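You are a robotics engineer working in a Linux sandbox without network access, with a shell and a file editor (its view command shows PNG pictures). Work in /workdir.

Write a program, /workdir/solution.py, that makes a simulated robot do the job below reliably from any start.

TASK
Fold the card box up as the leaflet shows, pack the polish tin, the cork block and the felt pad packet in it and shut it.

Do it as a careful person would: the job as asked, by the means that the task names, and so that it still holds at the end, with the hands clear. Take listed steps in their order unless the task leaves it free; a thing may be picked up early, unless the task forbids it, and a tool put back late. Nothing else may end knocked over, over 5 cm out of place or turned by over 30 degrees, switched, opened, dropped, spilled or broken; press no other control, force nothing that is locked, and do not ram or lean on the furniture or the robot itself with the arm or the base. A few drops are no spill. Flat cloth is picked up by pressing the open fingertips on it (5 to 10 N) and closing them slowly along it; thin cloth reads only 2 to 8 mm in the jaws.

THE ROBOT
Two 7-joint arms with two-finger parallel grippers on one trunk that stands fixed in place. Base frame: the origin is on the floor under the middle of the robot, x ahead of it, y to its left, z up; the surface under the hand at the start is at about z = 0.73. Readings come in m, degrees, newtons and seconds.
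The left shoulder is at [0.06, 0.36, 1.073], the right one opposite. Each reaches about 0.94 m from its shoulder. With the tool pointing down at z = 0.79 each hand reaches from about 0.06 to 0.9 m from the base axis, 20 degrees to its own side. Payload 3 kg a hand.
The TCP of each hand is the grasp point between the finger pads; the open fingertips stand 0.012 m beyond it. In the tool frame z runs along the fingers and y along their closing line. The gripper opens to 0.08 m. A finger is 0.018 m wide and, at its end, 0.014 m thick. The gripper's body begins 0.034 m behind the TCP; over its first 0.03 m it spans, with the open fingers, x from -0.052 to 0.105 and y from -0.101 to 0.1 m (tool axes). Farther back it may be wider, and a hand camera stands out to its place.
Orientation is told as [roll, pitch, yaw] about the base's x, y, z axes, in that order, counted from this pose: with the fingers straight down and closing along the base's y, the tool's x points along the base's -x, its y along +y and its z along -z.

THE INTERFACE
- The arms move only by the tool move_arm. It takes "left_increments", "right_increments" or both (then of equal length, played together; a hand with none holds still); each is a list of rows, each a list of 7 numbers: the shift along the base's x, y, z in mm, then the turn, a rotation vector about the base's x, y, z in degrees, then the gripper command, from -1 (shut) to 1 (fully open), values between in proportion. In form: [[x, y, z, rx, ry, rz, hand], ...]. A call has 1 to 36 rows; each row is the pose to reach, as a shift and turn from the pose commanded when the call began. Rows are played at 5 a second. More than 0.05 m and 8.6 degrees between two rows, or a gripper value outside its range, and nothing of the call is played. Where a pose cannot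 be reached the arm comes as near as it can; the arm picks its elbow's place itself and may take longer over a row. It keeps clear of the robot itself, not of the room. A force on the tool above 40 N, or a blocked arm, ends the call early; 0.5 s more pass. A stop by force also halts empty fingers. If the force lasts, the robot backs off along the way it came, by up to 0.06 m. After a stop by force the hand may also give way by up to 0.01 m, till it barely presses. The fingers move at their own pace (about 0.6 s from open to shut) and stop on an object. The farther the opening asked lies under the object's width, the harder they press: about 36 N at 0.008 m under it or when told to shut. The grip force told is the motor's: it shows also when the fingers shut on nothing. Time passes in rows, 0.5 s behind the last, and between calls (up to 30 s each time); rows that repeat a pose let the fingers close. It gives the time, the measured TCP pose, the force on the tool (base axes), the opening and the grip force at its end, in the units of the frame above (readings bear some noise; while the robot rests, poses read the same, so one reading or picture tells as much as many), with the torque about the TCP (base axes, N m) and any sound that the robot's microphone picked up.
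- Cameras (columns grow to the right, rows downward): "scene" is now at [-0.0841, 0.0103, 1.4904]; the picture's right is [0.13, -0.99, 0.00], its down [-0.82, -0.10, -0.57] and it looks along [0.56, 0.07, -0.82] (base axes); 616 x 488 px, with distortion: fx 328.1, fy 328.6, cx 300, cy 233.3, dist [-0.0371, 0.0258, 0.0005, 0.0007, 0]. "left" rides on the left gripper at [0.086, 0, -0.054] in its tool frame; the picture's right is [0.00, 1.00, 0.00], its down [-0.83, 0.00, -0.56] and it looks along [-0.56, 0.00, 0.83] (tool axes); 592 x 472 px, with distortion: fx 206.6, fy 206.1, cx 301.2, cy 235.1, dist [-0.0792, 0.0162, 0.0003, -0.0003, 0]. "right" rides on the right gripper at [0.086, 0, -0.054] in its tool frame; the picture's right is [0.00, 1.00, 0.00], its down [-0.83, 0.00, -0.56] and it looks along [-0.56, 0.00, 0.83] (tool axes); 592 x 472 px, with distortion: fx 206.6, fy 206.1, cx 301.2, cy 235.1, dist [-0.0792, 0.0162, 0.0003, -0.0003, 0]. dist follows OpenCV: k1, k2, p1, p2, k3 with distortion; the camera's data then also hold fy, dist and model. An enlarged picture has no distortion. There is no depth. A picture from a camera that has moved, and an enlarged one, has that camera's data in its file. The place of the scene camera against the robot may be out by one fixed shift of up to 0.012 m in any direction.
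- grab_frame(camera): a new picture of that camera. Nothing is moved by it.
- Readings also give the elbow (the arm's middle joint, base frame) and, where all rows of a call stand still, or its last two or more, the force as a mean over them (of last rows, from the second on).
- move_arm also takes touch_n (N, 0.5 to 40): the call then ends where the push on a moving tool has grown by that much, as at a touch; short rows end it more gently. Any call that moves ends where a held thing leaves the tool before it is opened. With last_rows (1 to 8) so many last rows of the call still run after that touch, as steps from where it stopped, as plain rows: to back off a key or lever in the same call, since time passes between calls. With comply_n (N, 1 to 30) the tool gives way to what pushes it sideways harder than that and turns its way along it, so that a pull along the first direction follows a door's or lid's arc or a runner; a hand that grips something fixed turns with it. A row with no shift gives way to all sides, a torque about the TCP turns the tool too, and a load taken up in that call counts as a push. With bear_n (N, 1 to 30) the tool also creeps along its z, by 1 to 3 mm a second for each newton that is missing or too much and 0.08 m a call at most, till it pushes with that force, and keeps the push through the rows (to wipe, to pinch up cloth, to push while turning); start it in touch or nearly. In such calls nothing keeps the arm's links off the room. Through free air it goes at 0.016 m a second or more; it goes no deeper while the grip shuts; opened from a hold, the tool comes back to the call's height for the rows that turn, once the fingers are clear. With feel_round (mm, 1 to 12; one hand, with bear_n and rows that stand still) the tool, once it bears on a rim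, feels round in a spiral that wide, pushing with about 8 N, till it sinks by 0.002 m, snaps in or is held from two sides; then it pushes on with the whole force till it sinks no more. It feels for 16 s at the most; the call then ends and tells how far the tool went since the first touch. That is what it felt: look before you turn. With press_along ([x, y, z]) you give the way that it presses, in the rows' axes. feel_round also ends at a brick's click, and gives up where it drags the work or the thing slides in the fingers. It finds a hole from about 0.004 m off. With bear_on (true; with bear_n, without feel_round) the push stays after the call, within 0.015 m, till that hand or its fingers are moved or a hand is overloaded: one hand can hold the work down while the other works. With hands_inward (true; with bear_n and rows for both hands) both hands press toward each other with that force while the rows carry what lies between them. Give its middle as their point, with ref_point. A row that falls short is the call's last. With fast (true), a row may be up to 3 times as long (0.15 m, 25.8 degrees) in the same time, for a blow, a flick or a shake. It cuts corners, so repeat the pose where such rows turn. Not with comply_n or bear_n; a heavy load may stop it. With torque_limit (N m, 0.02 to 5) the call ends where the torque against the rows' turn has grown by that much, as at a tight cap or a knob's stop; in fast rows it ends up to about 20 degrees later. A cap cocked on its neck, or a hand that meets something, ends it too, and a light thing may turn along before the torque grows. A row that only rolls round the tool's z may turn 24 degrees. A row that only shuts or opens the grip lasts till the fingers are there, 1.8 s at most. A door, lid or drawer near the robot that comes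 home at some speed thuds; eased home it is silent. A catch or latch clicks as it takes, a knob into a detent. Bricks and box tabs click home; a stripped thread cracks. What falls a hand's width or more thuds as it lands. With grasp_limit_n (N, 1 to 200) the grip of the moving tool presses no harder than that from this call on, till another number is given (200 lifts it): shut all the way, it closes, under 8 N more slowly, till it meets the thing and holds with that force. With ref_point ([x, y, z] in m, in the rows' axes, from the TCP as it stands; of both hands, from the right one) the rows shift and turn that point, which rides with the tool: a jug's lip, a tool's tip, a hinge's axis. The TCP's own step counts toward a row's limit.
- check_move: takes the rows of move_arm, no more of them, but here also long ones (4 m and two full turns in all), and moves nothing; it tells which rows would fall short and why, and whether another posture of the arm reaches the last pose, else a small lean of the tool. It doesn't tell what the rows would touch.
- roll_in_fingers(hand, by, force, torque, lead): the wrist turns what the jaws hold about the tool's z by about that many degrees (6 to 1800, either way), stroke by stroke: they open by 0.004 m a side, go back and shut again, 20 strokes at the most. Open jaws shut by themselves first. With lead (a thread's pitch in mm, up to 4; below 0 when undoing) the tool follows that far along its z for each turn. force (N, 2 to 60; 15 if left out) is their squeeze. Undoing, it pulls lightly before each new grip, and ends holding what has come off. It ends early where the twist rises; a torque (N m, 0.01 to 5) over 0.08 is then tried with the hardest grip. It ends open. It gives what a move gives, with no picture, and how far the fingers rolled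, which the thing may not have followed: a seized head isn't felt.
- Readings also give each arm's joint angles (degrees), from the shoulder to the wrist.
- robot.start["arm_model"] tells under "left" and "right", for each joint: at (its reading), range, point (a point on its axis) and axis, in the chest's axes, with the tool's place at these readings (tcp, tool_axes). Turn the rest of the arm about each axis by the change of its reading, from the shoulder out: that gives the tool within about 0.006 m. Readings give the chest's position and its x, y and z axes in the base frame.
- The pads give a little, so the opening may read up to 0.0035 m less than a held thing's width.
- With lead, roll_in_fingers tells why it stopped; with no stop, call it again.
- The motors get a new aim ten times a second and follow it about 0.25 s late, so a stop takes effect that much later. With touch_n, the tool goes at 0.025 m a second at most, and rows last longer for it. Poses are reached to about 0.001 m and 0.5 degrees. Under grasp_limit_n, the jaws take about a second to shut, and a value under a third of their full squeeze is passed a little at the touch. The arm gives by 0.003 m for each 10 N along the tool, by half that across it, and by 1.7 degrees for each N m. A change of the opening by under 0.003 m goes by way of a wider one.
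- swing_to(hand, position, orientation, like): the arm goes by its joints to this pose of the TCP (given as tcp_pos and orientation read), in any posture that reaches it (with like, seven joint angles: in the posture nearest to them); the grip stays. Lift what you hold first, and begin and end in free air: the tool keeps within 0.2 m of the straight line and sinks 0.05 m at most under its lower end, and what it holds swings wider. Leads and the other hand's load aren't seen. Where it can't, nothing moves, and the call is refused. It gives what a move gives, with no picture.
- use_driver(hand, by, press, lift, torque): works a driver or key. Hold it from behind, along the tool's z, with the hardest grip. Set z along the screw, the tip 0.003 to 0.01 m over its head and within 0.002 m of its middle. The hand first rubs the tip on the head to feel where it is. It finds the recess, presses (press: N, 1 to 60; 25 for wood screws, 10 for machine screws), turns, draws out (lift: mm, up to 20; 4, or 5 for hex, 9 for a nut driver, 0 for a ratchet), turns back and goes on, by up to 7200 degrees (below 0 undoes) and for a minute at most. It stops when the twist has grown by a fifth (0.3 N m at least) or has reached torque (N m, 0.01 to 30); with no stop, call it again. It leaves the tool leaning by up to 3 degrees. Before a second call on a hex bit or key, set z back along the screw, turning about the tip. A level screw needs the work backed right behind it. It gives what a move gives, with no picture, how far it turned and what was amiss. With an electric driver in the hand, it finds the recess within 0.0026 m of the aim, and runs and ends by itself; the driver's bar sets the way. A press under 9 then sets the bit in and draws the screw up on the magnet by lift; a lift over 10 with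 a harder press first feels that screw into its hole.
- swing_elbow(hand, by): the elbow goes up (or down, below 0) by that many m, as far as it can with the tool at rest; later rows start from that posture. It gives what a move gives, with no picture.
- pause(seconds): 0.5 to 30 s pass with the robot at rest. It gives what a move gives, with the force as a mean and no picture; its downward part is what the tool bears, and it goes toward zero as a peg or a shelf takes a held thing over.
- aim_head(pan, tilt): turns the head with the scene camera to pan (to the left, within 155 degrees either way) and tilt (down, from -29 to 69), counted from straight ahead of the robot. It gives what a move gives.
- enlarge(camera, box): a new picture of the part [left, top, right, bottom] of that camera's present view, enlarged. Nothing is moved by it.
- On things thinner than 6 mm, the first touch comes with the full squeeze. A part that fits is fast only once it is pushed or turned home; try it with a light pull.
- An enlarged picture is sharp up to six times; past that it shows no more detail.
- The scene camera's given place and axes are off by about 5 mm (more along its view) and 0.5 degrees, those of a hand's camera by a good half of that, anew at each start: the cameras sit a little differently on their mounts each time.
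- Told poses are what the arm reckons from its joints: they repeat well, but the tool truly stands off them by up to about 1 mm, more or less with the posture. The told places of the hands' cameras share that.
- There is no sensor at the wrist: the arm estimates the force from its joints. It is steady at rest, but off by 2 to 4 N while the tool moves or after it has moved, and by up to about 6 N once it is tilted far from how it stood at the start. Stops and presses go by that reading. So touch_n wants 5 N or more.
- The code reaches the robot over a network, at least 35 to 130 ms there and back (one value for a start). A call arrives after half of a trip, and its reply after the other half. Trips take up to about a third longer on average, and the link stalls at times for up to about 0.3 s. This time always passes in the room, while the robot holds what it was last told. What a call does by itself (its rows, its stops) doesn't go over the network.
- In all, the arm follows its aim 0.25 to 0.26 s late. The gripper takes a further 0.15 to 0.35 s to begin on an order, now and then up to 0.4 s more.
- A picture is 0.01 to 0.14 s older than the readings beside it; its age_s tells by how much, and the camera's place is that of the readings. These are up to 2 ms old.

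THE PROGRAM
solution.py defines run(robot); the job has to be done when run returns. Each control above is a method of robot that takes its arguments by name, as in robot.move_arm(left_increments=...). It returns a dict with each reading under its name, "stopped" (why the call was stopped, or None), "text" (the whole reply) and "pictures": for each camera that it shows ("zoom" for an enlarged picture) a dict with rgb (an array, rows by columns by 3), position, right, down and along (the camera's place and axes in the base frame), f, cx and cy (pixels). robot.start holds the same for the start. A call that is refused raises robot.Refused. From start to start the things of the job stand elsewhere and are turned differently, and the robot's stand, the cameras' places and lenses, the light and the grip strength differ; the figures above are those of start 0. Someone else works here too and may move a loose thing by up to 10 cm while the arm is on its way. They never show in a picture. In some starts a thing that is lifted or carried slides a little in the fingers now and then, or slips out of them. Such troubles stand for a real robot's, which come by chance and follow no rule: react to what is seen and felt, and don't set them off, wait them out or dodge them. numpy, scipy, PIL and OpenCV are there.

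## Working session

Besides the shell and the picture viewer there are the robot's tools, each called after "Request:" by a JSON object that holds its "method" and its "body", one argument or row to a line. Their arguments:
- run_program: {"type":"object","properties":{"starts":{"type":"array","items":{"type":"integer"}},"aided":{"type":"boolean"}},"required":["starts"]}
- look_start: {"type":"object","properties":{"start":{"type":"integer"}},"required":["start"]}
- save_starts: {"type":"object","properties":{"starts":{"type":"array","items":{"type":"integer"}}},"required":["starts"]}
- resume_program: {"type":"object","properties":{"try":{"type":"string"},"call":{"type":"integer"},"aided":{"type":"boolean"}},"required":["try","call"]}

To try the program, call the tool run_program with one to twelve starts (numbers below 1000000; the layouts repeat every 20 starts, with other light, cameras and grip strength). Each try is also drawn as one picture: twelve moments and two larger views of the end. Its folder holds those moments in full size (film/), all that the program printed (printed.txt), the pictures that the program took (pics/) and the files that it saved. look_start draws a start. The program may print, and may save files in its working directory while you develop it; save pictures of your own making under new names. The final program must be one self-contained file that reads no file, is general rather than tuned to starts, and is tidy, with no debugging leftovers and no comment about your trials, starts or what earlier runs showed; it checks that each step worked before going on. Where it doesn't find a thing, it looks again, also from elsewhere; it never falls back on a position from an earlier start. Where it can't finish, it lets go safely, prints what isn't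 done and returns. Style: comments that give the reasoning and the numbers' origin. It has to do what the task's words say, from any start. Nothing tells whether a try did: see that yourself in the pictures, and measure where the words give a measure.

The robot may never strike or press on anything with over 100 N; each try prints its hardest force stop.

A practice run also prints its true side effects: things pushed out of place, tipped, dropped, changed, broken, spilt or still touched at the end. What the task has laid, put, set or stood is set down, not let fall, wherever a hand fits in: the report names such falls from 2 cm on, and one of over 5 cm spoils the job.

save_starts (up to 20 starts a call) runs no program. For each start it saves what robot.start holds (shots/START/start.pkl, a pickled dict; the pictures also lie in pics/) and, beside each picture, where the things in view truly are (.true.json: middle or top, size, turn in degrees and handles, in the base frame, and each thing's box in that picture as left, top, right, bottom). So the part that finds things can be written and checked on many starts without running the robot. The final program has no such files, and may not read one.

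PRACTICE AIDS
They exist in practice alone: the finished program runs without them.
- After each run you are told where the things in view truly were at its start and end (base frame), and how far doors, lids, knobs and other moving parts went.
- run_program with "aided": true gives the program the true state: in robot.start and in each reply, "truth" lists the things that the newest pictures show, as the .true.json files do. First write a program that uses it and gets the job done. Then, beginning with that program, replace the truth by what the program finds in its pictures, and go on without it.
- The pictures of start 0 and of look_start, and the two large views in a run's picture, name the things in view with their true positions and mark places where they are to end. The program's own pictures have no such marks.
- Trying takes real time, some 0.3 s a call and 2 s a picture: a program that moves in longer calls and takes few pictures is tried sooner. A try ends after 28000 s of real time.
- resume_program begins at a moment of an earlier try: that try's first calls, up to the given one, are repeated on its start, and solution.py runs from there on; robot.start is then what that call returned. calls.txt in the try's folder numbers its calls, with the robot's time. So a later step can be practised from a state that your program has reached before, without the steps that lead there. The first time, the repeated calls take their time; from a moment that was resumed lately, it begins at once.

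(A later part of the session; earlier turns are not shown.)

```bash
cd /workdir && cat dev/p4.py
```

```text
# ---------------------------------------------------------------------------- the workplace

HIGH = 220         # TCP height for swings: they may sink 50, and the open lid stands 140 high
GRASP_Z = 7        # fingertips over a thing's bottom: in the box the palm then clears the rim by 5


class Workplace:
    """What is where, how to look at it, and how to get the blank and the things into place."""

    def __init__(self, robot):
        self.bot = Bot(robot)
        # The spots leave about 9 mm to each neighbour and to the wings and flap that come down.
        self.things = [Thing('cork block', (70, 44, 19), cork_colour, (-30, -27)),
                       Thing('felt pad packet', (66, 46, 20), packet_colour, (-30, 39)),
                       Thing('polish tin', (54, 54, 20), tin_colour, (40, 5))]
        self.box = self.leaflet = self.wall = self.bare = None
        self.front = self.back = None    # the hands at the front wall's and at the lid's end

    def set_box(self, box):
        self.box = box
        self.front, self.back = self.bot.hands[::-1] if box.frame.mirror > 0 else self.bot.hands
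        for hand in self.bot.hands:
            hand.frame = box.frame

    # ------------------------------------------------------------------------ looking

    def overviews(self):
        """Pictures from high over the table, from ever more places."""
        views = []
        for hand in self.bot.hands:
            hand.frame = ROOM
            hand.rise(HIGH)
        for places in ([(400, 230, 380), (570, 260, 360)], [(330, 380, 300), (620, 380, 330)],
                       [(300, 170, 330), (520, 170, 330)]):
            for x, y, z in places:
                for hand in self.bot.hands:
                    hand.swing((vec(x, y * hand.arm.side, z), DOWN))
                views += [View(hand) for hand in self.bot.hands]
            yield views

    def known(self, but):
        return [self.leaflet] + [thing.points() for thing in self.things if thing.frame and thing is not but]

    def survey(self):
        for views in self.overviews():
            box = find_box(views)
            if box is None:
                continue
            learn_colours(views, box)
            self.leaflet, self.wall = find_leaflet(views), find_wall(views)
            if self.leaflet is not None and all([thing.find(views, [self.leaflet]) for thing in self.things]):
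                share, seen = table_map(views, lambda view: view.table() | view.card())
                # The floor is as grey as the table: trust only what is behind the nearest thing.
                nearest = min([thing.frame.x for thing in self.things] + [box.frame.x - 60])
                self.bare = (cv2.erode(np.uint8((share > 0.7) & seen), np.ones((15, 15))) > 0) \
                    & (MAP[..., 0] >= nearest)
                return self.set_box(box)
        raise GiveUp('the blank, the leaflet or one of the things was not found')

    def search(self, thing):
        if not any(thing.find(views, self.known(thing)) for views in self.overviews()):
            raise GiveUp(f'the {thing.name} was not found again')

    def search_box(self, angles=None):
        mirrors = (self.box.frame.mirror,) if angles else (1, -1)
        box = next(filter(None, (find_box(views, angles, mirrors) for views in self.overviews())), None)
        if box is None:
            raise GiveUp('the box was not found again')
        self.set_box(box)

    def lookout(self, hand, v, u=0):
        """Hold a hand over its end of the box, its camera outward and looking in."""
        hand.frame = self.box.frame
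        end = -1 if hand is self.front else 1
        if hand.aim[0][2] < 120:
            hand.rise(130)
        hand.swing((vec(u, v, HIGH - 20), attitude(-90 * end)))

    def look(self, expected, back):
        """Measure the box with both cameras, and the panels whose angle is expected."""
        self.lookout(self.back, back)
        self.lookout(self.front, -130)
        views = [View(hand) for hand in self.bot.hands]
        box = self.box.changed(expected)

        def doubt(one, name):
            """Where the pictures do not tell, the expected angle wins, and after it the former one."""
            angle = one.angles[name]
            return min(4 * abs(angle - expected[name]), 4 * abs(angle - self.box.angles[name]) + 60)

        def best(choices):
            tries = [box.changed(dict(zip(choices, angles))) for angles in itertools.product(*choices.values())]
            return min(tries, key=lambda one: one.mismatch(views) + sum(doubt(one, name) for name in choices))

        # A fold that did not take, or has sprung back, would mislead the fit.
        box = best({name: {angle, self.box.angles[name], KEPT * angle if angle > 80 else angle}
                    for name, angle in expected.items()}).fitted(views, reaches=(20, 10))
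        for name in [*expected] * 2:    # one panel may hide or carry another
            box = best({name: [expected[name], *range(-48 if 'ear' in name else 0, 103, 6)]})
        # That search takes one panel at a time and may get stuck, so the plain expectation competes.
        fits = [box.fitted(views, list(expected), reaches=(10, 5, 2.5)),
                self.box.changed(expected).fitted(views, list(expected))]
        return min(fits, key=lambda one: one.mismatch(views)), views

    def inspect(self, expected, back=240):
        """The panels' angles now. If the box is not where it was, it is sought from high up."""
        known = self.box
        for angles in (None, known.angles | expected, known.angles):
            if angles:
                self.search_box(angles)
                self.set_box(Box(self.box.frame, known.angles))
            box, views = self.look(expected, back)
            if box.support >= 80 and box.overlap(views) > 0.86:
                self.set_box(box)
                return box.angles
        self.set_box(known)
        raise Trouble('the box is not as expected in the pictures')

    def calibrate(self):
        """Find the cameras' true places: an error of theirs turns with the hand, the blank does not."""
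        views = []
        for yaw, z in ((90, 200), (25, 150), (-40, 190)):
            self.bot.move({self.front: [(vec(0, -110, z), attitude(yaw), 0)],
                           self.back: [(vec(0, 230, z), attitude(-yaw), 0)]})
            views += [View(hand) for hand in self.bot.hands]
        box = self.box.fitted(views).fitted(views, reaches=(8, 4, 2.5, 2), calibrate=True)
        if box.support < 400:
            raise Trouble('the blank does not fit its pictures')
        self.set_box(box)

    # ------------------------------------------------------------------------ room to move

    def retreat(self):
        """After any trouble: let go, lift the hands straight up and part them."""
        def lift(hand):
            if hand.width > 35 and hand.reading('grasp_force') > 5:    # a thing is set down first
                hand.zero = hand.reading('ft_force')
                hand.shift(min(0, GRASP_Z + TIP - hand.position[2]) * Z, step=4, touch_n=6, carry=True)
            holds = hand.width > 3 and hand.aim[0][2] < 100
            if holds:
                hand.grip(min(OPEN, hand.width + 14), grasp_limit_n=200)
            hand.rise(min(170, hand.aim[0][2] + 12), step=6)
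            if holds:    # springy card may still hang between the fingers
                hand.rise(55)
                hand.grip(OPEN)
            hand.rise(170)

        def part(hand):
            try:
                self.rest(hand)
            except Trouble:    # a swing is refused while the arms are close together
                hand.shift(50 * hand.arm.side * V)
                self.rest(hand)

        # The lower hand holds the work, so it goes last. One arm may be in the other's way,
        # so each has a second turn.
        for move in (lift, part):
            waiting = sorted(self.bot.hands, key=lambda one: -one.position[2])
            for hand in waiting * 2:
                if hand in waiting:
                    hand.frame = ROOM
                    hand.sync()
                    try:
                        move(hand)
                        waiting.remove(hand)
                    except Trouble as trouble:
                        print(f'The {hand.name} hand is not free: {trouble}')
        if self.box:
            self.set_box(self.box)

    def rest(self, hand, x=380):
        hand.frame, place = ROOM, vec(x, 350 * hand.arm.side, 330)
        if np.linalg.norm(hand.position - place) > 10:
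            hand.rise(HIGH)
            hand.swing((place, DOWN))

    def obstacles(self, but):
        wall = skin((200, 1000), (self.wall, self.wall), (TABLE_Z, TABLE_Z + 700), 12)
        return cKDTree(np.vstack([*self.known(but), self.box.points(), wall]))

    @staticmethod
    def gap(obstacles, points, limit=25):
        return min(limit, obstacles.query(points, distance_upper_bound=limit)[0].min())

    def posture(self, hand, position, tool, obstacles, swivels=(0, 20, -20, 40, -40)):
        """The first swivel with which the arm can come down to a pose, clear of the room."""
        for swivel in swivels:
            postures = [hand.arm.solve(position + z * Z, tool, swivel) for z in (0, 80, 160)]
            if all(joints is not None and hand.arm.slack(joints) > 9 for joints in postures):
                balls = hand.arm.balls(postures[0])
                if (obstacles.query(balls[:, :3])[0] - balls[:, 3]).min() > 15:
                    return swivel
        return None

    def grasps(self, thing, frame, obstacles, fitting=False):
        """Yields hand, tool axes in the thing's frame, swivel and opening, the best first.

        Only an upright grasp across the short side fits into the box. Close to the shoulder or
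        to the leaflet it may take a crosswise or a tilted one to get the thing out first.
        """
        position, every = frame.to_base((GRASP_Z + TIP) * Z), range(0, 360, 30 if thing.round else 90)
        kinds = [(every if thing.round else (0, 180), 0), (every, 0), (every, 27), (every, -27)]
        for hand in sorted(self.bot.hands, key=lambda one: -one.arm.side * frame.y):
            if fitting and hand.arm.side * frame.y < -200:
                continue
            for yaws, tilt in kinds[:1 if fitting else 4]:
                for yaw in sorted(yaws, key=lambda one: abs((one + frame.yaw + 180) % 360 - 180)):
                    local = attitude(yaw) @ turn(tilt * V)
                    tool, width = frame.axes @ local, thing.width(local)
                    # 2 up: the flat blank may lie under the fingertips.
                    openings = [opening for opening in (OPEN, width + 16, width + 8) if opening <= OPEN
                                and self.gap(obstacles, hand_points(position + 2 * Z, tool, opening)) > 5]
                    swivel = self.posture(hand, position, tool, obstacles) if openings else None
                    if swivel is not None:
                        yield hand, local, swivel, openings[0]
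                        break

    # ------------------------------------------------------------------------ picking and placing

    def take(self, thing, skip):
        """Grasp a thing where it is now. Returns the hand, which then works in the thing's frame."""
        for _ in range(4):
            planned = thing.frame
            plans = list(itertools.islice(self.grasps(thing, planned, self.obstacles(thing)), skip + 1))
            if not plans:
                raise Trouble(f'there is no room to grasp the {thing.name}')
            hand, tool, swivel, opening = plans[skip % len(plans)]
            self.rest(self.bot.other(hand), 620 if planned.x < 480 and hand.arm.side * planned.y < -60 else 380)
            hand.frame = planned
            hand.rise(HIGH - 40)
            hand.swing(((HIGH - 40) * Z, tool), swivel)
            hand.go((100 * Z, tool, OPEN))
            if not thing.find([View(hand)], self.known(thing), planned.origin):
                self.search(thing)
                continue
            turned = (thing.frame.yaw - planned.yaw + 90) % 180 - 90
            if np.linalg.norm(thing.frame.origin - planned.origin) > 15 or abs(turned) > 20:
                continue
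            hand.frame = thing.frame = Frame(thing.frame.x, thing.frame.y, planned.yaw + turned)
            hand.go(*[(44 * Z, tool, opening)] * 3)
            hand.tare()
            floor = CARD if self.in_tray(thing) else 0
            if hand.go(((floor + GRASP_Z + TIP) * Z, tool), step=5, touch_n=10):
                hand.grip(0)
                if -6 < hand.width - thing.width(tool) < 4:    # the pads give, so it may read 3.5 less
                    thing.set_down = False
                    return hand
                hand.grip(opening)
            hand.rise(100)
        raise Trouble(f'the {thing.name} was not grasped')

    def in_tray(self, thing):
        return self.box.angles['front wall'] > 60 and abs(self.box.frame.from_base(thing.frame.origin)).max() < 85

    def low_path(self, thing, grasp, stops, obstacles):
        """Frames and heights along which a held thing passes all else as low as it can, or None.

        Low, because a thing may slip out of the fingers.
        """
        places = [vec(stop.x, stop.y) for stop in stops]
        places = np.vstack([places[0], *[
            np.linspace(one, other, int(np.linalg.norm(other - one) / 25) + 2)[1:]
            for one, other in zip(places, places[1:])]])
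        yaws = np.interp(np.linspace(0, 1, len(places)), [0.1, 0.65], [stops[0].yaw, stops[-1].yaw])
        frames = [Frame(*place, yaw) for place, yaw in zip(places, yaws)]
        load = np.vstack([hand_points(*grasp, thing.width(grasp[1]))[::2], thing.points(ROOM)[::2] - ROOM.origin])
        # It keeps 9 clear, but a grasp may begin with less.
        heights = [next((z for z in range(15, 180, 10)
                         if self.gap(obstacles, frame.to_base(load + z * Z)) > min(9, 3 + 2 * index)), np.inf)
                   for index, frame in enumerate(frames)]
        heights = [max(heights[max(0, index - 1):index + 2]) for index in range(len(heights))]
        return None if max(heights) == np.inf else list(zip(frames, heights))

    def put(self, hand, thing, routes, floor):
        """Carry the held thing along the lowest of the routes and set it down at the end."""
        start, (position, tool), width = hand.frame, hand.aim, hand.width
        grasp, obstacles = ((GRASP_Z + TIP) * Z, tool), self.obstacles(thing)
        # The hand ends with the route's yaw, whichever way it holds the thing.
        last = routes[0][-1]
        end = Frame(last.x, last.y, start.yaw + (last.yaw - yaw_of(tool) - start.yaw + 180) % 360 - 180)
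        paths = [self.low_path(thing, grasp, [start, *route[:-1], end], obstacles) for route in routes]
        if not any(paths):
            raise Trouble(f'there is no way to carry the {thing.name}')
        path = min(filter(None, paths), key=lambda one: max(z for _, z in one))
        hand.frame = ROOM
        hand.go(*[(frame.origin - ROOM.origin + grasp[0] + z * Z, frame.axes @ tool) for frame, z in path], carry=True)
        hand.frame = end
        if abs(hand.width - width) > 8:
            raise Trouble(f'the {thing.name} has slipped')
        # It may have slid down in the fingers, so the floor is felt for from well above.
        hand.go((grasp[0] + min(floor + 24, path[-1][1]) * Z, tool), carry=True)
        hand.tare()
        hand.go((grasp[0] + (floor - 3) * Z, tool), carry=True, step=4, touch_n=6)
        hand.grip(min(OPEN, hand.width + 11))
        hand.sync()
        thing.set_down = True
        meant = thing.frame = Frame(end.x, end.y, 0 if thing.round else (end.yaw + 90) % 180 - 90)
        hand.rise(130)
        if not thing.find([View(hand)], self.known(thing), end.origin):
            raise Trouble(f'the {thing.name} is not where it was put')
        if np.linalg.norm(thing.frame.origin - meant.origin) < 14:    # a wall may hide as much of it
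            thing.frame = meant

    def move_thing(self, thing, done, deliver):
        for tried in range(6):
            if done():
                return
            try:
                deliver(self.take(thing, tried // 2))
            except Trouble as trouble:
                print(f'Moving the {thing.name}: {trouble}')
                self.retreat()
                self.recover(thing)
        if not done():
            raise GiveUp(f'the {thing.name} could not be moved')

    def recover(self, thing):
        """Find a thing again. If it has fallen on the tray's rim, it may have come to rest on its edge."""
        for _ in range(3 if self.box.angles['front wall'] > 60 and not thing.set_down else 0):
            try:
                views = []
                for u in (200, -140):
                    self.lookout(self.back, 210, u)
                    self.lookout(self.front, -130, u)
                    views += [View(hand) for hand in self.bot.hands]
                pose = thing.find_tipped(views, self.known(thing), self.box.frame.origin)
                if pose is not None:
                    self.lay_flat(thing, pose)
                break
            except Trouble as trouble:
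                print(f'Laying the {thing.name} flat: {trouble}')
                self.retreat()
        self.search(thing)

    def lay_flat(self, thing, pose):
        """Take a tipped thing by its flanks back to where it came from, and there turn it face up."""
        obstacles, (x, y, heading, tilt, spin) = self.obstacles(thing), pose
        middle, width = thing.tipped(pose).to_base(thing.size[2] / 2 * Z), thing.size[int(spin == 0)]
        opening, home = min(OPEN, width + 18), thing.frame.origin + 26 * Z

        def tool(yaw, lean, flip):
            """Leaning toward the side that the thing faces."""
            return turn(yaw * Z) @ turn(lean * V) @ turn(flip * Z) @ DOWN

        def swivel(hand, position, axes):
            clear = self.gap(obstacles, hand_points(position, axes, opening)) > 2.5
            return self.posture(hand, position, axes, obstacles) if clear else None

        # Under 67 degrees each of the things falls on its broad side by itself.
        hands = sorted(self.bot.hands, key=lambda one: -one.arm.side * home[1])
        for hand, lean, rise, flip in itertools.product(hands, (20, 0, 40), (0, 8, 14), (0, 180)):
            position, start = middle + rise * Z, tool(heading, lean, flip)
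            ends = (tool(heading + change, max(-38, lean - tilt), flip) for change in (0, 45, -45, 90, -90))
            elbow = swivel(hand, position, start)
            end = elbow is not None and next(([one] for one in ends if swivel(hand, home, one) is not None), None)
            if end:
                break
        else:
            raise Trouble('there is no room for the fingers')
        self.rest(self.bot.other(hand))
        hand.frame, position, home = ROOM, position - ROOM.origin, home - ROOM.origin
        hand.swing((position + 160 * Z, start), elbow)
        hand.go((position + 100 * Z, start, opening), *[(position - 55 * start[:, 2], start)] * 3)
        hand.tare()
        if hand.go((position, start), step=5, touch_n=8):
            hand.grip(0)
        if not -7 < hand.width - width < 7:
            raise Trouble('it was not grasped')
        hand.go((position + 70 * Z, start), (home + 80 * Z, end[0]), (home + 30 * Z, end[0]), carry=True)
        hand.tare()
        hand.go((home - 8 * Z, end[0]), carry=True, step=4, touch_n=6)
        hand.grip(OPEN)
        hand.rise(130)

    # ------------------------------------------------------------------------ making room

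    def working_place(self):
        """Square to the robot, midway between the arms, and with room for a palm behind the box."""
        mirror, leaflet = self.box.frame.mirror, cKDTree(self.leaflet)
        palms = np.array([(260, v, 35) for v in range(-190, 360, 10)])
        for x in range(530, 355, -5):
            frame = Frame(x, -110 * mirror - max(0, 590 - self.wall), 0, mirror)    # the left arm needs 580
            if all(self.gap(leaflet, frame.to_base(palms - back * U)) > 10 for back in range(0, 200, 15)):
                return frame
        raise GiveUp('there is no room to fold the box')

    def drag_path(self, goal):
        """Frames that take the blank to goal; it first backs off the leaflet if it has to."""
        start, leaflet = self.box.frame, cKDTree(self.leaflet[self.leaflet[:, 2] < TABLE_Z + 10])
        outline = start.from_base(self.box.place(RIM_PANEL, RIM_POINT))
        least = min(12, self.gap(leaflet, start.to_base(outline)) - 2)
        first, last = vec(start.x, start.y, start.yaw), vec(goal.x, goal.y, goal.yaw)
        for back in (0, 25, 50, 75, 100):
            middle = first - back * U
            count = int(max(abs(last - middle) / [8, 8, 2])) + 2
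            path = [Frame(*pose, start.mirror) for pose in
                    [*np.linspace(first, middle, back // 8 + 1)[1:], *np.linspace(middle, last, count)[1:]]]
            if min(self.gap(leaflet, frame.to_base(outline)) for frame in path) >= least:
                break
        return path

    def in_the_way(self, goal):
        """A test of places: would a thing of that radius meet the moving blank or a low hand?"""
        outline = self.box.frame.from_base(self.box.points())[::5]
        swept = cKDTree(np.vstack([frame.to_base(outline) for frame in self.drag_path(goal)[::2]])[:, :2])

        def test(places, radius):
            u, v, _ = goal.from_base(places).T
            # Fingers work up to 35 outside the blank; leaning cameras come down behind the lid.
            low = ((abs(u) < 170 + radius) & (-245 - radius < v) & (v < 425 + radius)
                   | (abs(u) < 50 + radius) & (0 < v) & (v < 485 + radius))
            return low | (swept.query(places[..., :2])[0] < radius + 8)
        return test

    def park(self, hand, thing, in_the_way):
        """Set the held thing down at the nearest free place where it can be grasped to be packed."""
        places, obstacles = MAP[::2, ::2][self.bare[::2, ::2]], self.obstacles(thing)
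        places = places[~in_the_way(places, thing.radius + 10) & (places[:, 0] < 790)]
        for other in self.things:
            if other is not thing:
                places = places[np.linalg.norm(places - other.frame.origin, axis=1) > 115]
        places = sorted(places, key=lambda one: np.linalg.norm(one - thing.frame.origin))
        held = yaw_of(hand.aim[1])
        for yaw in (0, 90, -90):    # of the hand; its palm is long, and the wall may be near
            tool = turn((yaw - held) * Z) @ hand.aim[1]
            for place in places:
                position, lying = place + (GRASP_Z + TIP + 2) * Z, Frame(*place[:2], yaw - held)
                if (self.gap(obstacles, hand_points(position + 25 * Z, tool, OPEN)) > 20
                        and self.gap(obstacles, thing.points(lying)) > 20
                        and self.posture(hand, position, tool, obstacles, [hand.joints[2]]) is not None
                        and any(self.grasps(thing, lying, obstacles, fitting=True))):
                    return self.put(hand, thing, [[Frame(*place[:2], yaw)]], 0)
        raise Trouble('there is no free place')

    def clear_away(self, thing, in_the_way):
        def done():
            return (not in_the_way(thing.frame.origin, thing.radius)
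                    and any(self.grasps(thing, thing.frame, self.obstacles(thing), fitting=True)))

        self.move_thing(thing, done, lambda hand: self.park(hand, thing, in_the_way))

    def refind_box(self):
        """From over the two points by which it is dragged."""
        for hand, v in ((self.back, 240), (self.front, -60)):
            self.lookout(hand, v)
        box = find_box([View(hand) for hand in self.bot.hands])
        self.set_box(box) if box else self.search_box()

    def drag(self, goal):
        """Press on the blank with both hands and slide it; it follows by about 85 %."""
        start = self.box.frame
        askew = turn(6 * V)    # on one corner of a fingertip, so that its contact is well defined
        spots = {self.front: (vec(0, -50, 0), askew @ attitude(90, -10)),
                 self.back: (vec(0, 240, 0), askew @ attitude(-90, 10))}

        def poses(frames, z):
            return {hand: [(start.from_base(frame.to_base(on_tips(tool, spot + z * Z))),
                            start.axes.T @ frame.axes @ tool, 0) for frame in frames]
                    for hand, (spot, tool) in spots.items()}

        self.bot.move(poses([start], 60))
        self.bot.move(poses([start], 14))
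        for hand in spots:
            hand.feel_level(CARD, 20)
        beyond = goal.moved(*0.15 * vec(goal.x - start.x, goal.y - start.y, goal.yaw - start.yaw))
        path = self.drag_path(beyond)
        self.bot.move(poses([start, *path], -0.5), step=10)    # 3.5 mm into the card: 7 N
        self.bot.move(poses(path[-1:], 40), step=15)

    def make_room(self):
        goal = self.working_place()
        for _ in range(8):
            try:
                for thing in self.things:
                    self.clear_away(thing, self.in_the_way(goal))
                before = self.box.frame
                self.refind_box()
                frame = self.box.frame
                if abs(frame.x - goal.x) < 9 and abs(frame.y - goal.y) < 15 and abs(frame.yaw) < 3:
                    return self.calibrate()
                if np.linalg.norm(frame.origin - before.origin) < 15:    # else plan anew
                    self.drag(goal)
                    self.set_box(Box(goal))
                    self.refind_box()
            except Trouble as trouble:
                print(f'Placing the blank: {trouble}')
                self.retreat()
                self.search_box()
        raise GiveUp('the blank could not be brought into place')
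```

```bash
cd /workdir && cat dev/p5.py
```

```text
# ---------------------------------------------------------------------------- folding

ENDS = {'far': 1, 'near': -1}    # the sign of u


def hold(hand, tool, point, load):
    """Press the shut fingers on point, so that the force on them is load."""
    hand.go((on_tips(tool, point + 40 * Z), tool, 0), (on_tips(tool, point + 6 * Z), tool))
    hand.tare()
    hand.go((on_tips(tool, point - (2 + load[2] / STIFFNESS) * Z), tool), step=3)
    hand.bear(load)
    if hand.force[2] < load[2] / 2:
        raise Trouble('there is nothing under the holding hand')


def let_go(hand, height=130):
    hand.shift(15 * Z, step=8)
    hand.rise(height)


def finger_side(lean, v, z, up=0, u=0):
    """The hand at the lid's end, leaning outward; its fingers' inner side, up from the tip, at v, z."""
    tool = attitude(-90, lean)
    return vec(u, v, z) - tool @ vec(-9, 0, TIP - up), tool, 0


def on_lid(wall, lid, reach, out=0.0):
    """v, z of the lid, reach from its crease and out from its middle, at these two crease angles."""
    total = wall + lid
    return (vec(WALL_V + WALL_HEIGHT * cos(wall), CARD / 2 + WALL_HEIGHT * sin(wall))
            + reach * vec(cos(total), sin(total)) + out * vec(sin(total), -cos(total)))


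class Flap:
    """A panel that lies on the table and is folded by one shut hand while the other holds.

    x counts outward from the crease at origin; inward is the way that the hand pushes.
    """

    def __init__(self, hand, tool, origin, inward, length):
        self.hand, self.tool, self.origin, self.inward, self.length = hand, tool, origin, inward, length

    def at(self, x, z):
        return on_tips(self.tool, self.origin - self.inward * x + z * Z, self.inward), self.tool, 0

    def edge(self, angle, press, under):
        """The finger against the panel's free edge, press mm into it and under mm below it."""
        return self.at(self.length * cos(angle) + CARD / 2 * sin(angle) - press, self.length * sin(angle) - under)

    def face(self, angle, radius, press):
        out = CARD / 2 - press
        return self.at(radius * cos(angle) + out * sin(angle), CARD / 2 + radius * sin(angle) - out * cos(angle))

    def press_edge(self, push, low):
        """Move in just over the table until the edge pushes back. Returns how far the aim is into it."""
        hand, length = self.hand, self.length
        hand.go(self.at(length + 8, 3), self.at(length + 7, low + 0.7), self.at(length + 4, low))
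        hand.tare()
        x = length - 4
        for _ in range(6):
            hand.go(self.at(x, low), step=3)
            force = -hand.force @ self.inward
            if force > push - 1.5:
                felt = (self.at(0, 0)[0] - hand.position) @ self.inward + 0.2 * force    # it gives 0.2 mm/N
                self.origin = self.origin - self.inward * (felt - length)
                return felt - x
            x -= min(4, (push - force) / 2)
        raise Trouble('the edge was not felt')

    def lift(self, pushes=(11, 14, 17), second=None):
        """Raise the edge by friction until the panel stays up far enough for a finger to get under.

        The finger's end holds it up to about 30 degrees, so this takes two strokes.
        If the edge slips off in the first, it is taken harder and lower.
        """
        hand, length = self.hand, self.length
        hand.go(self.at(length + 8, 50), self.at(length + 8, 8))
        for push, low in zip(pushes, (0.7, 0.45, 0.25)):
            press = self.press_edge(push, low)
            hand.go(*[self.edge(angle, press + more, 0) for angle, more in
                      ((8, 1), (16, 2), (23, 3), *[(30, 3)] * 8)], step=15)
            slipped = -hand.force @ self.inward < 3.5
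            hand.go(self.at(length + 8, 0.45 * length), self.at(length + 8, 6), self.at(length + 8, 2))
            if not slipped:
                break
        stroke = second(press) if second else [
            self.edge(angle, share * press, under) for angle, share, under in
            ((10, 1, 2), (18, 1, 4), (26, 1, 5), (34, 0.9, 6), (43, 0.7, 6), (52, 0.6, 6))]
        hand.go(*[self.at(length - x, 0.8) for x in (-2, 3, press, press)], *stroke, step=12)

    def push_over(self, radius, peak, press=0):
        """From under the raised edge, push the panel round to peak, and aim press mm deeper."""
        hand = self.hand
        hand.go(self.at(self.length + 8, 22), self.at(self.length + 8, 4), self.at(self.length + 3, 3),
                *[self.edge(angle, 3, 9 + max(0, angle - 40) / 20) for angle in (18, *range(30, 81, 10))],
                *[self.face(angle, radius, 2) for angle in (*range(90, peak, 10), peak)], step=10)
        if press:
            hand.shift(1.5 * self.inward - press * Z, step=3)
        hand.bot.wait(SET_TIME)
        hand.go(*[self.face(angle, radius, -3) for angle in (140, 120, 100, 80)],
                self.at(25, radius), self.at(25, 62), self.at(-25, 85), step=15)


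class Job(Workplace):
    """The leaflet's steps. Swivels are those that keep the two forearms farthest apart."""

    def step(self, what, act, check):
        """Act and check, up to three times; act is told how often it was tried before."""
        for tried in range(3):
            for part in (lambda: act(tried), check):
                try:
                    if part():
                        return
                except Trouble as trouble:
                    print(f'{what}: {trouble}')
                    self.retreat()
        raise GiveUp(f'{what} did not work')

    def hold_base(self, u, v, load):
        tool = attitude(0, 16)
        self.back.swing((on_tips(tool, vec(u, v, 130)), tool), 45)
        hold(self.back, tool, vec(u, v, CARD), load)

    def hold_rim(self, lean):
        tool = attitude(90, -lean)
        self.front.swing((on_tips(tool, vec(0, -110, 140)), tool), 45)
        hold(self.front, tool, vec(0, RIM_V, RIM_Z), 20 * Z)

    # ------------------------------------------------------------------------ 2: sides

    def side(self, end):
        name, sign = f'{end} side', ENDS[end]

        def act(tried):
            flap = Flap(self.front, attitude(90, -22), vec(sign * SIDE_U, -16, 0), -sign * U, 48.5)
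            clear = (vec(0, -115, 135), flap.tool)
            self.front.swing(clear)
            # A little preload against the push, or the arm's give lets the blank slide.
            self.hold_base(-sign * 15, 72, vec(-sign * 4, 0, 27))
            self.front.go((flap.at(56, 60)[0] - 20 * V, flap.tool))
            if self.box.angles[name] < 15:
                flap.lift()
                self.front.go(flap.at(56, 40))
            # Over the base the hand must keep away from the holder. The ears meet the card at 136
            # degrees and bend back; the last stretch takes 22 N, to which the arm gives way.
            flap.origin = flap.origin - 46 * V
            flap.push_over(38, 155, press=5.5 + 3 * tried)
            self.front.go(clear)
            let_go(self.back)

        expected = {name: 88, f'{end} front ear': -28, f'{end} back ear': -28}
        self.step(f'Folding the {name}', act, lambda: self.inspect(expected)[name] > 80)

    # ------------------------------------------------------------------------ 3, 6: ears

    def ear(self, hand, tool, sign, way, peak):
        """Swing an ear in with a fingertip's corner; way is the sign of v at its end of the side."""
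        corners = TIP_CORNERS @ tool.T

        def at(angle, z=25, off=0):
            along = vec(-sign * sin(angle), way * cos(angle), 0)
            push = vec(-sign * cos(angle), -way * sin(angle), 0)
            ahead = corners @ push
            corner = np.average(corners, 0, np.exp((ahead - ahead.max()) / 1.5))
            corner += push * (ahead.max() - corner @ push)
            corner[2] = corners[:, 2].min()
            return vec(sign * SIDE_U, way * EAR_V, z) + 40 * along - (CARD / 2 + off) * push - corner, tool, 0

        # Pressing the sides down has bent the ears outward by up to 45 degrees.
        hand.go(at(-65, 60), at(-65), *[at(angle) for angle in (*range(-50, peak, 10), peak)])
        self.bot.wait(SET_TIME)
        hand.go(*[at(angle, off=2) for angle in (*range(peak, 55, -20), 55)], at(55, 60))

    def ears(self, which):
        names, way = [f'{end} {which} ear' for end in ENDS], -1 if which == 'front' else 1
        hand, tool = self.front if way < 0 else self.back, attitude(-90 * way, -10 if way < 0 else 18)

        def act(tried):
            hand.swing((vec(0, 170 * way, 150), tool), 0 if way < 0 else 20)
            if way < 0:
                self.hold_base(0, 75, 20 * Z)
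            else:
                self.hold_rim(12)
            for name, sign in zip(names, ENDS.values()):
                if self.box.angles[name] < 65:
                    # A back ear that sticks out would block the rising wall from above.
                    self.ear(hand, tool, sign, way, 150 if way < 0 else 161)
            hand.go((vec(0, 170 * way, 150), tool))
            let_go(self.bot.other(hand))

        def check():
            angles = self.inspect(dict.fromkeys(names, 84 if way < 0 else 90))
            return min(angles[name] for name in names) >= 65

        self.step(f'Folding the {which} ears', act, check)

    # ------------------------------------------------------------------------ 4, 5: front wall

    def raise_front(self, tried):
        """The wall, its top and the inner wall rise as one strip, 101 long."""
        hand, flap = self.front, Flap(self.front, attitude(), vec(0, -WALL_V, 0), V, 101)

        def strip(angle, radius, lean, u=-28):
            tool = attitude(0, -lean)
            corners = TIP_CORNERS @ tool.T
            point = flap.origin + vec(u, -radius * cos(angle), radius * sin(angle))
            return point - corners[corners[:, 1] > 0].mean(0), tool, 0

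        hand.swing(flap.at(120, 130), -20)
        self.hold_base(45, 60, vec(0, 3, 27))
        flap.lift([11 + 3 * tried], lambda press: [
            flap.edge(8, press + 1, 3), strip(16, 90, 7, 0), strip(26, 87, 14, 0), strip(38, 83, 22, -10),
            strip(50, 80, 30, -20), strip(65, 78, 30), strip(80, 78, 30), strip(92, 78, 30)])
        self.bot.wait(3)
        hand.go(strip(70, 80, 30), strip(45, 85, 30), strip(30, 115, 30), step=20)
        hand.shift(vec(0, -20, 70))
        let_go(self.back)

    def roll_front(self, tried):
        """One open finger rolls the strip over the ears; then the jaws pinch its tabs to their slots."""
        hand, wide = self.front, 42

        def pad(inside, z, lean, opening=wide):
            """The end of the inner finger's pad, inside mm behind the front crease."""
            tool = attitude(0, -lean)
            return vec(-28, inside - WALL_V, z) - tool @ vec(0, opening / 2, TIP), tool, opening

        hand.swing(pad(-125, 130, 30), -20)
        self.hold_base(45, 60, vec(0, 3, 27))
        if not tried or self.box.angles['wall top'] + self.box.angles['inner wall'] < 50:
            hand.go(*[pad(-125, 55, 30)] * 3, pad(-105, 55, 30))
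            hand.go(pad(-60, 60, 30), pad(-35, 72, 30), pad(-12, 78, 30), step=12)
            # The two creases of the top lie only 7 apart and yield alike. A push close to them
            # bends the outer one first, which later lets the tabs reach down into their slots.
            hand.go(pad(5, 78, 30), pad(11, 66, 30), pad(16, 58, 30), pad(21, 52, 30), pad(23, 42, 30), step=5)
            self.bot.wait(2)
            hand.go(pad(30, 44, 25), pad(37, 42, 18), pad(40, 34, 10), step=6)
        else:
            # It has sprung out of the jaws, curled. The outer finger stands it up and stays behind it.
            hand.go(*[pad(15, 130, 30, OPEN)] * 4, pad(15, 76, 30, OPEN))
            hand.go(pad(67, 76, 30, OPEN), step=8)
            hand.go(*[pad(inside, 36 + (inside + 2.3) * sin(30) / cos(30), 30, (inside + 2.3) / cos(30))
                      for inside in (56, 45, 34) for _ in range(4)])
            hand.go(pad(35, 54, 30), pad(37, 42, 18), pad(40, 34, 10), step=6)
        # The outer finger now backs the wall, and the palm needs the holder's room.
        let_go(self.back, 100)
        self.back.shift(vec(0, 120, 50))
        hand.tare()
        # The fingertip follows the inner wall's face down; on its edge it would wedge.
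        hand.go(*[pad(inside, z, 0, inside + 1.5) for inside, z in
                  ((40.5, 30), (37, 25), (33, 19), (29, 14), (25, 10)) for _ in range(4)])
        for _ in range(3):
            # Leaning inward brings the squeeze to the inner wall's foot, where the tabs are.
            hand.go(*[pad(23, 6, -8, 26.5)] * 2, *[pad(20, 4.5, -18, 26.5)] * 4)
            hand.go(*[(*pad(12, 4.5, -18, 18)[:2], 0)] * 15)
            hand.go(*[(*pad(8.3, 7, 0, 9.8)[:2], 0)] * 6)
            # Two layers with an ear between them are 9.8 thick; a tab off its slot makes it 18.
            if hand.width < 13:
                # The palm lies on the rim. It drives the tabs home if the jaws let the card slide.
                hand.grip(0, grasp_limit_n=11)
                for load in (20, 28, 31, 31):
                    if self.bot.clicks < 2:
                        hand.bear(load * Z)
                        self.bot.wait(2)
                hand.go(pad(8.3, 7, 0, 9.8)[:2], step=3, grasp_limit_n=200)
            hand.grip(26.5)
            if self.bot.clicks:
                break
        else:
            hand.grip(OPEN)    # else the springy strip hangs between the fingers
        hand.rise(130)

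    def front_wall(self):
        locked = {'front wall': 90, 'wall top': 90, 'inner wall': 90}
        self.step('Raising the front wall', self.raise_front,
                  lambda: self.inspect({'front wall': 36, 'wall top': 22})['front wall'] > 20)
        self.bot.clicks = 0    # each of the two tabs clicks as it locks
        self.step('Rolling in the inner wall', self.roll_front,
                  lambda: self.inspect(locked)['front wall'] > 80 and self.bot.clicks)
        self.set_box(self.box.changed(locked | {f'{end} {part}': 90 for end in ENDS for part in ('side', 'front ear')}))

    # ------------------------------------------------------------------------ 7: back wall

    def raise_back(self, tried):
        """Pulling the rim tips the tray and lifts the lid's end, so that a finger gets under it."""
        hand = self.back
        self.hold_rim(0)
        hand.swing(finger_side(30, 365, 120), -25)
        flat = self.box.angles['back wall'] < 8
        if flat:
            self.front.shift(-12 * V, step=3)
        hand.go(finger_side(30, 365, 34), finger_side(30, 327, 34), step=15)
        if flat:
            self.front.shift(12 * V, step=3)
        # The radius never shrinks: friction toward the crease would buckle the lid instead.
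        # The lid gives by about 13 degrees, so the wall is upright when the finger is at 101.
        arc = [finger_side(36 if angle < 20 else 40, WALL_V + radius * cos(angle), radius * sin(angle))
               for angle, radius in zip((15, 25, 35, 50, 60, 70, 80, 90, 96, 101), (236, 236, 237, *[239] * 7))]
        hand.go(*arc, step=20)
        hand.go(*arc[-2:0:-1])
        hand.shift(60 * V, vec(0, 60, 80))
        let_go(self.front)

    def back_wall(self):
        self.step('Raising the back wall', self.raise_back,
                  lambda: self.inspect({'back wall': 31, 'lid': 1}, 280)['back wall'] > 14)

    # ------------------------------------------------------------------------ 8: wings and flap

    def press_lid(self):
        """Lay the lid flat, which rocks the tray back. Returns the poses by which to let it rise."""
        hand, wall, lid = self.front, self.box.angles['back wall'], self.box.angles['lid']

        def pose(rocked):
            slope = wall + lid - rocked
            tool = attitude(90, -20 - max(0, slope - 36) / 2)
            corners = TIP_CORNERS @ tool.T
            touching = corners[np.argsort(corners @ vec(0, -sin(slope), cos(slope)))[:2]].mean(0)
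            v, z = on_lid(max(0, wall - rocked), min(lid, slope), 50, -CARD / 2)
            return vec(0, v, z) - touching, tool, 0

        self.back.swing((vec(0, 360, HIGH), attitude(-90, 20)), -20)
        hand.swing((vec(0, 60, 190), pose(-15)[1]), 65)
        hand.go(pose(-15))
        hand.tare()
        hand.go(*[pose(rocked) for rocked in np.linspace(0, wall + lid, 8)], step=12)
        hand.shift(-9 * Z, step=3)
        hand.bear(25 * Z)
        return [pose(rocked) for rocked in np.linspace(wall + lid, -10, 8)]

    def wing(self, end):
        name, sign = f'{end} wing', ENDS[end]
        flap = Flap(self.back, attitude(-90, 28), vec(sign * WING_U, 278, 0), -sign * U, 40)
        self.front.bear(vec(-sign * 4, 0, 25))
        self.back.swing((flap.at(-30, 110)[0] + 30 * V, flap.tool), -20)
        self.back.go(flap.at(48, 60))
        if self.box.angles[name] < 15:
            flap.lift()
        flap.push_over(30, 172)
        self.back.shift(vec(0, 30, 20))

    def lid_flap(self):
        """The flap is left short of square: its spring against the inner wall keeps the lid shut."""
        hand, flap = self.back, Flap(self.back, attitude(-90), vec(25, FLAP_V, 0), -V, 39.5)

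        def face(angle, lean):
            return finger_side(lean, flap.origin[1] + 30 * cos(angle), CARD / 2 + 30 * sin(angle), u=25)

        self.front.bear(vec(0, -3, 25))
        hand.swing(flap.at(50, 110), -15)
        if self.box.angles['flap'] < 15:
            flap.lift()
        hand.go(flap.at(48, 20), flap.at(48, 3))
        hand.go(flap.at(42, 3), *[flap.edge(angle, 3, 9) for angle in (18, 30, 40)],
                face(45, 5), face(60, 12), face(75, 20), *[face(angle, 25) for angle in range(90, 136, 15)], step=10)
        self.bot.wait(SET_TIME)
        hand.go(*[face(angle, 25) for angle in (115, 95, 75, 60)])
        hand.shift(vec(0, 40, 60))

    def lid_rims(self):
        expected = {'flap': 77, 'far wing': 98, 'near wing': 98, 'back wall': 24, 'lid': 1}

        def to_do():
            # A wing that stands under 90 degrees comes down on the side's top, not inside it.
            return [name for name, least in (('far wing', 89), ('near wing', 89), ('flap', 50))
                    if self.box.angles[name] < least]

        def act(tried):
            way_up = self.press_lid()
            for name in to_do():
                self.lid_flap() if name == 'flap' else self.wing(name.split()[0])
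            self.back.shift(vec(0, 90, 40))
            self.front.go(*way_up, (vec(0, 0, 190), way_up[-1][1]), step=15)

        def check():
            self.inspect(expected, 280)
            return not to_do()

        self.step('Folding the wings and the flap', act, check)

    # ------------------------------------------------------------------------ packing

    def is_packed(self, thing):
        """On the floor of the box, where the wings and the flap come down past it."""
        u, v, _ = self.box.frame.from_base(thing.points()).T
        return abs(u).max() < 77 and v.min() > -76 and v.max() < 88

    def free_spot(self, thing):
        """Its own spot, unless something that has slipped lies there."""
        others = [self.box.frame.from_base(other.points())[:, :2] for other in self.things
                  if other is not thing and self.in_tray(other)]
        half = thing.size[:2] / 2

        def merit(spot):
            # The fingers stand 18 off the thing at its height, and 30 at the rim's.
            room = min(75 - abs(spot[0]) - half[0], spot[1] - half[1] + 55, 68 - spot[1] - half[1])
            for points in others:
                for size in (half, vec(9, half[1] + 16)):
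                    room = min(room, (abs(points - spot) - size).max(1).min())
            return min(room, 4) - 0.02 * np.linalg.norm(spot - thing.spot)

        return max((thing.spot + (u, v) for u in range(-90, 91, 3) for v in range(-75, 76, 3)), key=merit)

    def pack(self, thing):
        def deliver(hand):
            tool, frame = hand.aim[1], self.box.frame
            if tool[2, 2] > -0.99 or thing.width(tool) != thing.size[1]:
                return self.park(hand, thing, self.in_the_way(frame))
            (u, v), start = self.free_spot(thing), frame.from_base(thing.frame.origin)
            # From the lid's end, round the open lid on the far side, where there is table below.
            ways = [[(u, v)], [(160, start[1]), (160, 60), (u, v)]]
            self.put(hand, thing, [[Frame(*frame.to_base(vec(*stop, 0))[:2], frame.yaw) for stop in way]
                                   for way in ways], CARD)

        def done():
            # What has fallen into the box is taken up and set down, if the fingers fit round it.
            return self.is_packed(thing) and (
                thing.set_down or not any(self.grasps(thing, thing.frame, self.obstacles(thing))))

        self.move_thing(thing, done, deliver)

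    # ------------------------------------------------------------------------ 9: shut

    def shut(self, tried):
        hand, holder = self.back, self.front
        rest = self.box.angles['back wall'] + self.box.angles['lid']
        lying = rest < 60    # else it was shut before and has sprung up halfway

        def creases(slope):
            # The back wall takes most of the bend.
            wall = min(90, self.box.angles['back wall'] + 0.83 * (slope - rest))
            return wall, slope - wall

        def under(slope):
            return finger_side(36, *on_lid(*creases(slope), 173, CARD / 2), up=26)

        def push(slope):
            tool, normal = attitude(-90, 36), vec(0, -sin(slope), cos(slope))
            point = vec(0, *on_lid(*creases(slope), np.interp(slope, [120, 150], [152 if lying else 125, 140]), CARD / 2))
            return point - tool @ (TIP * Z) - normal * 9 * abs(tool[:, 0] @ normal), tool, 0

        def tuck(v, z):
            tool = attitude(90, -38)
            return vec(0, v, z) - tool @ vec(-9, 0, TIP), tool, 0

        self.hold_rim(46)    # leaning far, or the flap's tip catches on the hand
        if lying:
            position, tool, _ = under(min(13, rest - 9))
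            hand.swing((position + vec(0, 45, 90), tool), -20)
            hand.go((position + 25 * V, tool, 0), (position, tool))
            hand.tare()
            hand.go(*map(under, (20, 30, 40, 50)), *map(push, range(60, 121, 10)), step=20)
        else:
            hand.swing(push(min(rest, 120) - 25), -20)
            hand.tare()
            hand.go(*map(push, range(int(min(rest, 120)) - 15, 121, 10)), step=20)
        hand.go(*map(push, (126, 132, 138, 145, 153)), step=10)
        # The wings are in and steady the box. The flap would land on the rim, so it is tucked in.
        holder.go((holder.aim[0] + 10 * Z, holder.aim[1]), tuck(-112, 76), tuck(-112, 88), step=10)
        hand.go(push(157), push(160), step=8)
        holder.go(tuck(-88, 88), tuck(-73, 88), step=5)
        self.bot.move({hand: [push(163), push(166), push(169)],
                       holder: [tuck(-74, 80), tuck(-75, 72), tuck(-76, 66)]}, step=5)
        holder.go(tuck(-85, 68), tuck(-150, 100), step=10)
        for slope in (173, 176, 178, 180):
            hand.go(push(slope), step=5)
            if hand.force[2] > 13:
                break
        self.bot.wait(SET_TIME + 1)
        hand.shift(20 * Z, step=3)
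        hand.shift(vec(0, 100, 100))

    def is_shut(self):
        self.bot.wait(3)
        angles = self.inspect({'back wall': 88, 'lid': 92})
        return angles['back wall'] > 80 and angles['back wall'] + angles['lid'] > 174

    # ------------------------------------------------------------------------ the whole job

    def stages(self):
        return [('finding everything', self.survey),
                ('making room', self.make_room),
                *[(f'the {end} side', lambda end=end: self.side(end)) for end in ENDS],
                ('the front ears', lambda: self.ears('front')),
                ('the front wall', self.front_wall),
                ('the back ears', lambda: self.ears('back')),
                ('the back wall', self.back_wall),
                ('the wings and the flap', self.lid_rims),
                *[(f'packing the {thing.name}', lambda thing=thing: self.pack(thing)) for thing in self.things],
                ('looking at the packed box', lambda: self.inspect({}, 280)),
                ('shutting the lid', lambda: self.step('Shutting the lid', self.shut, self.is_shut))]


def run(robot):
    job = Job(robot)
    stages = job.stages()
    for number, (_, stage) in enumerate(stages):
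        try:
            stage()
        except (GiveUp, Trouble) as reason:
            job.retreat()
            print(f'Stopped: {reason}. Not done: {", ".join(name for name, _ in stages[number:])}.')
            return
    print('The box is folded, packed and shut.')
```

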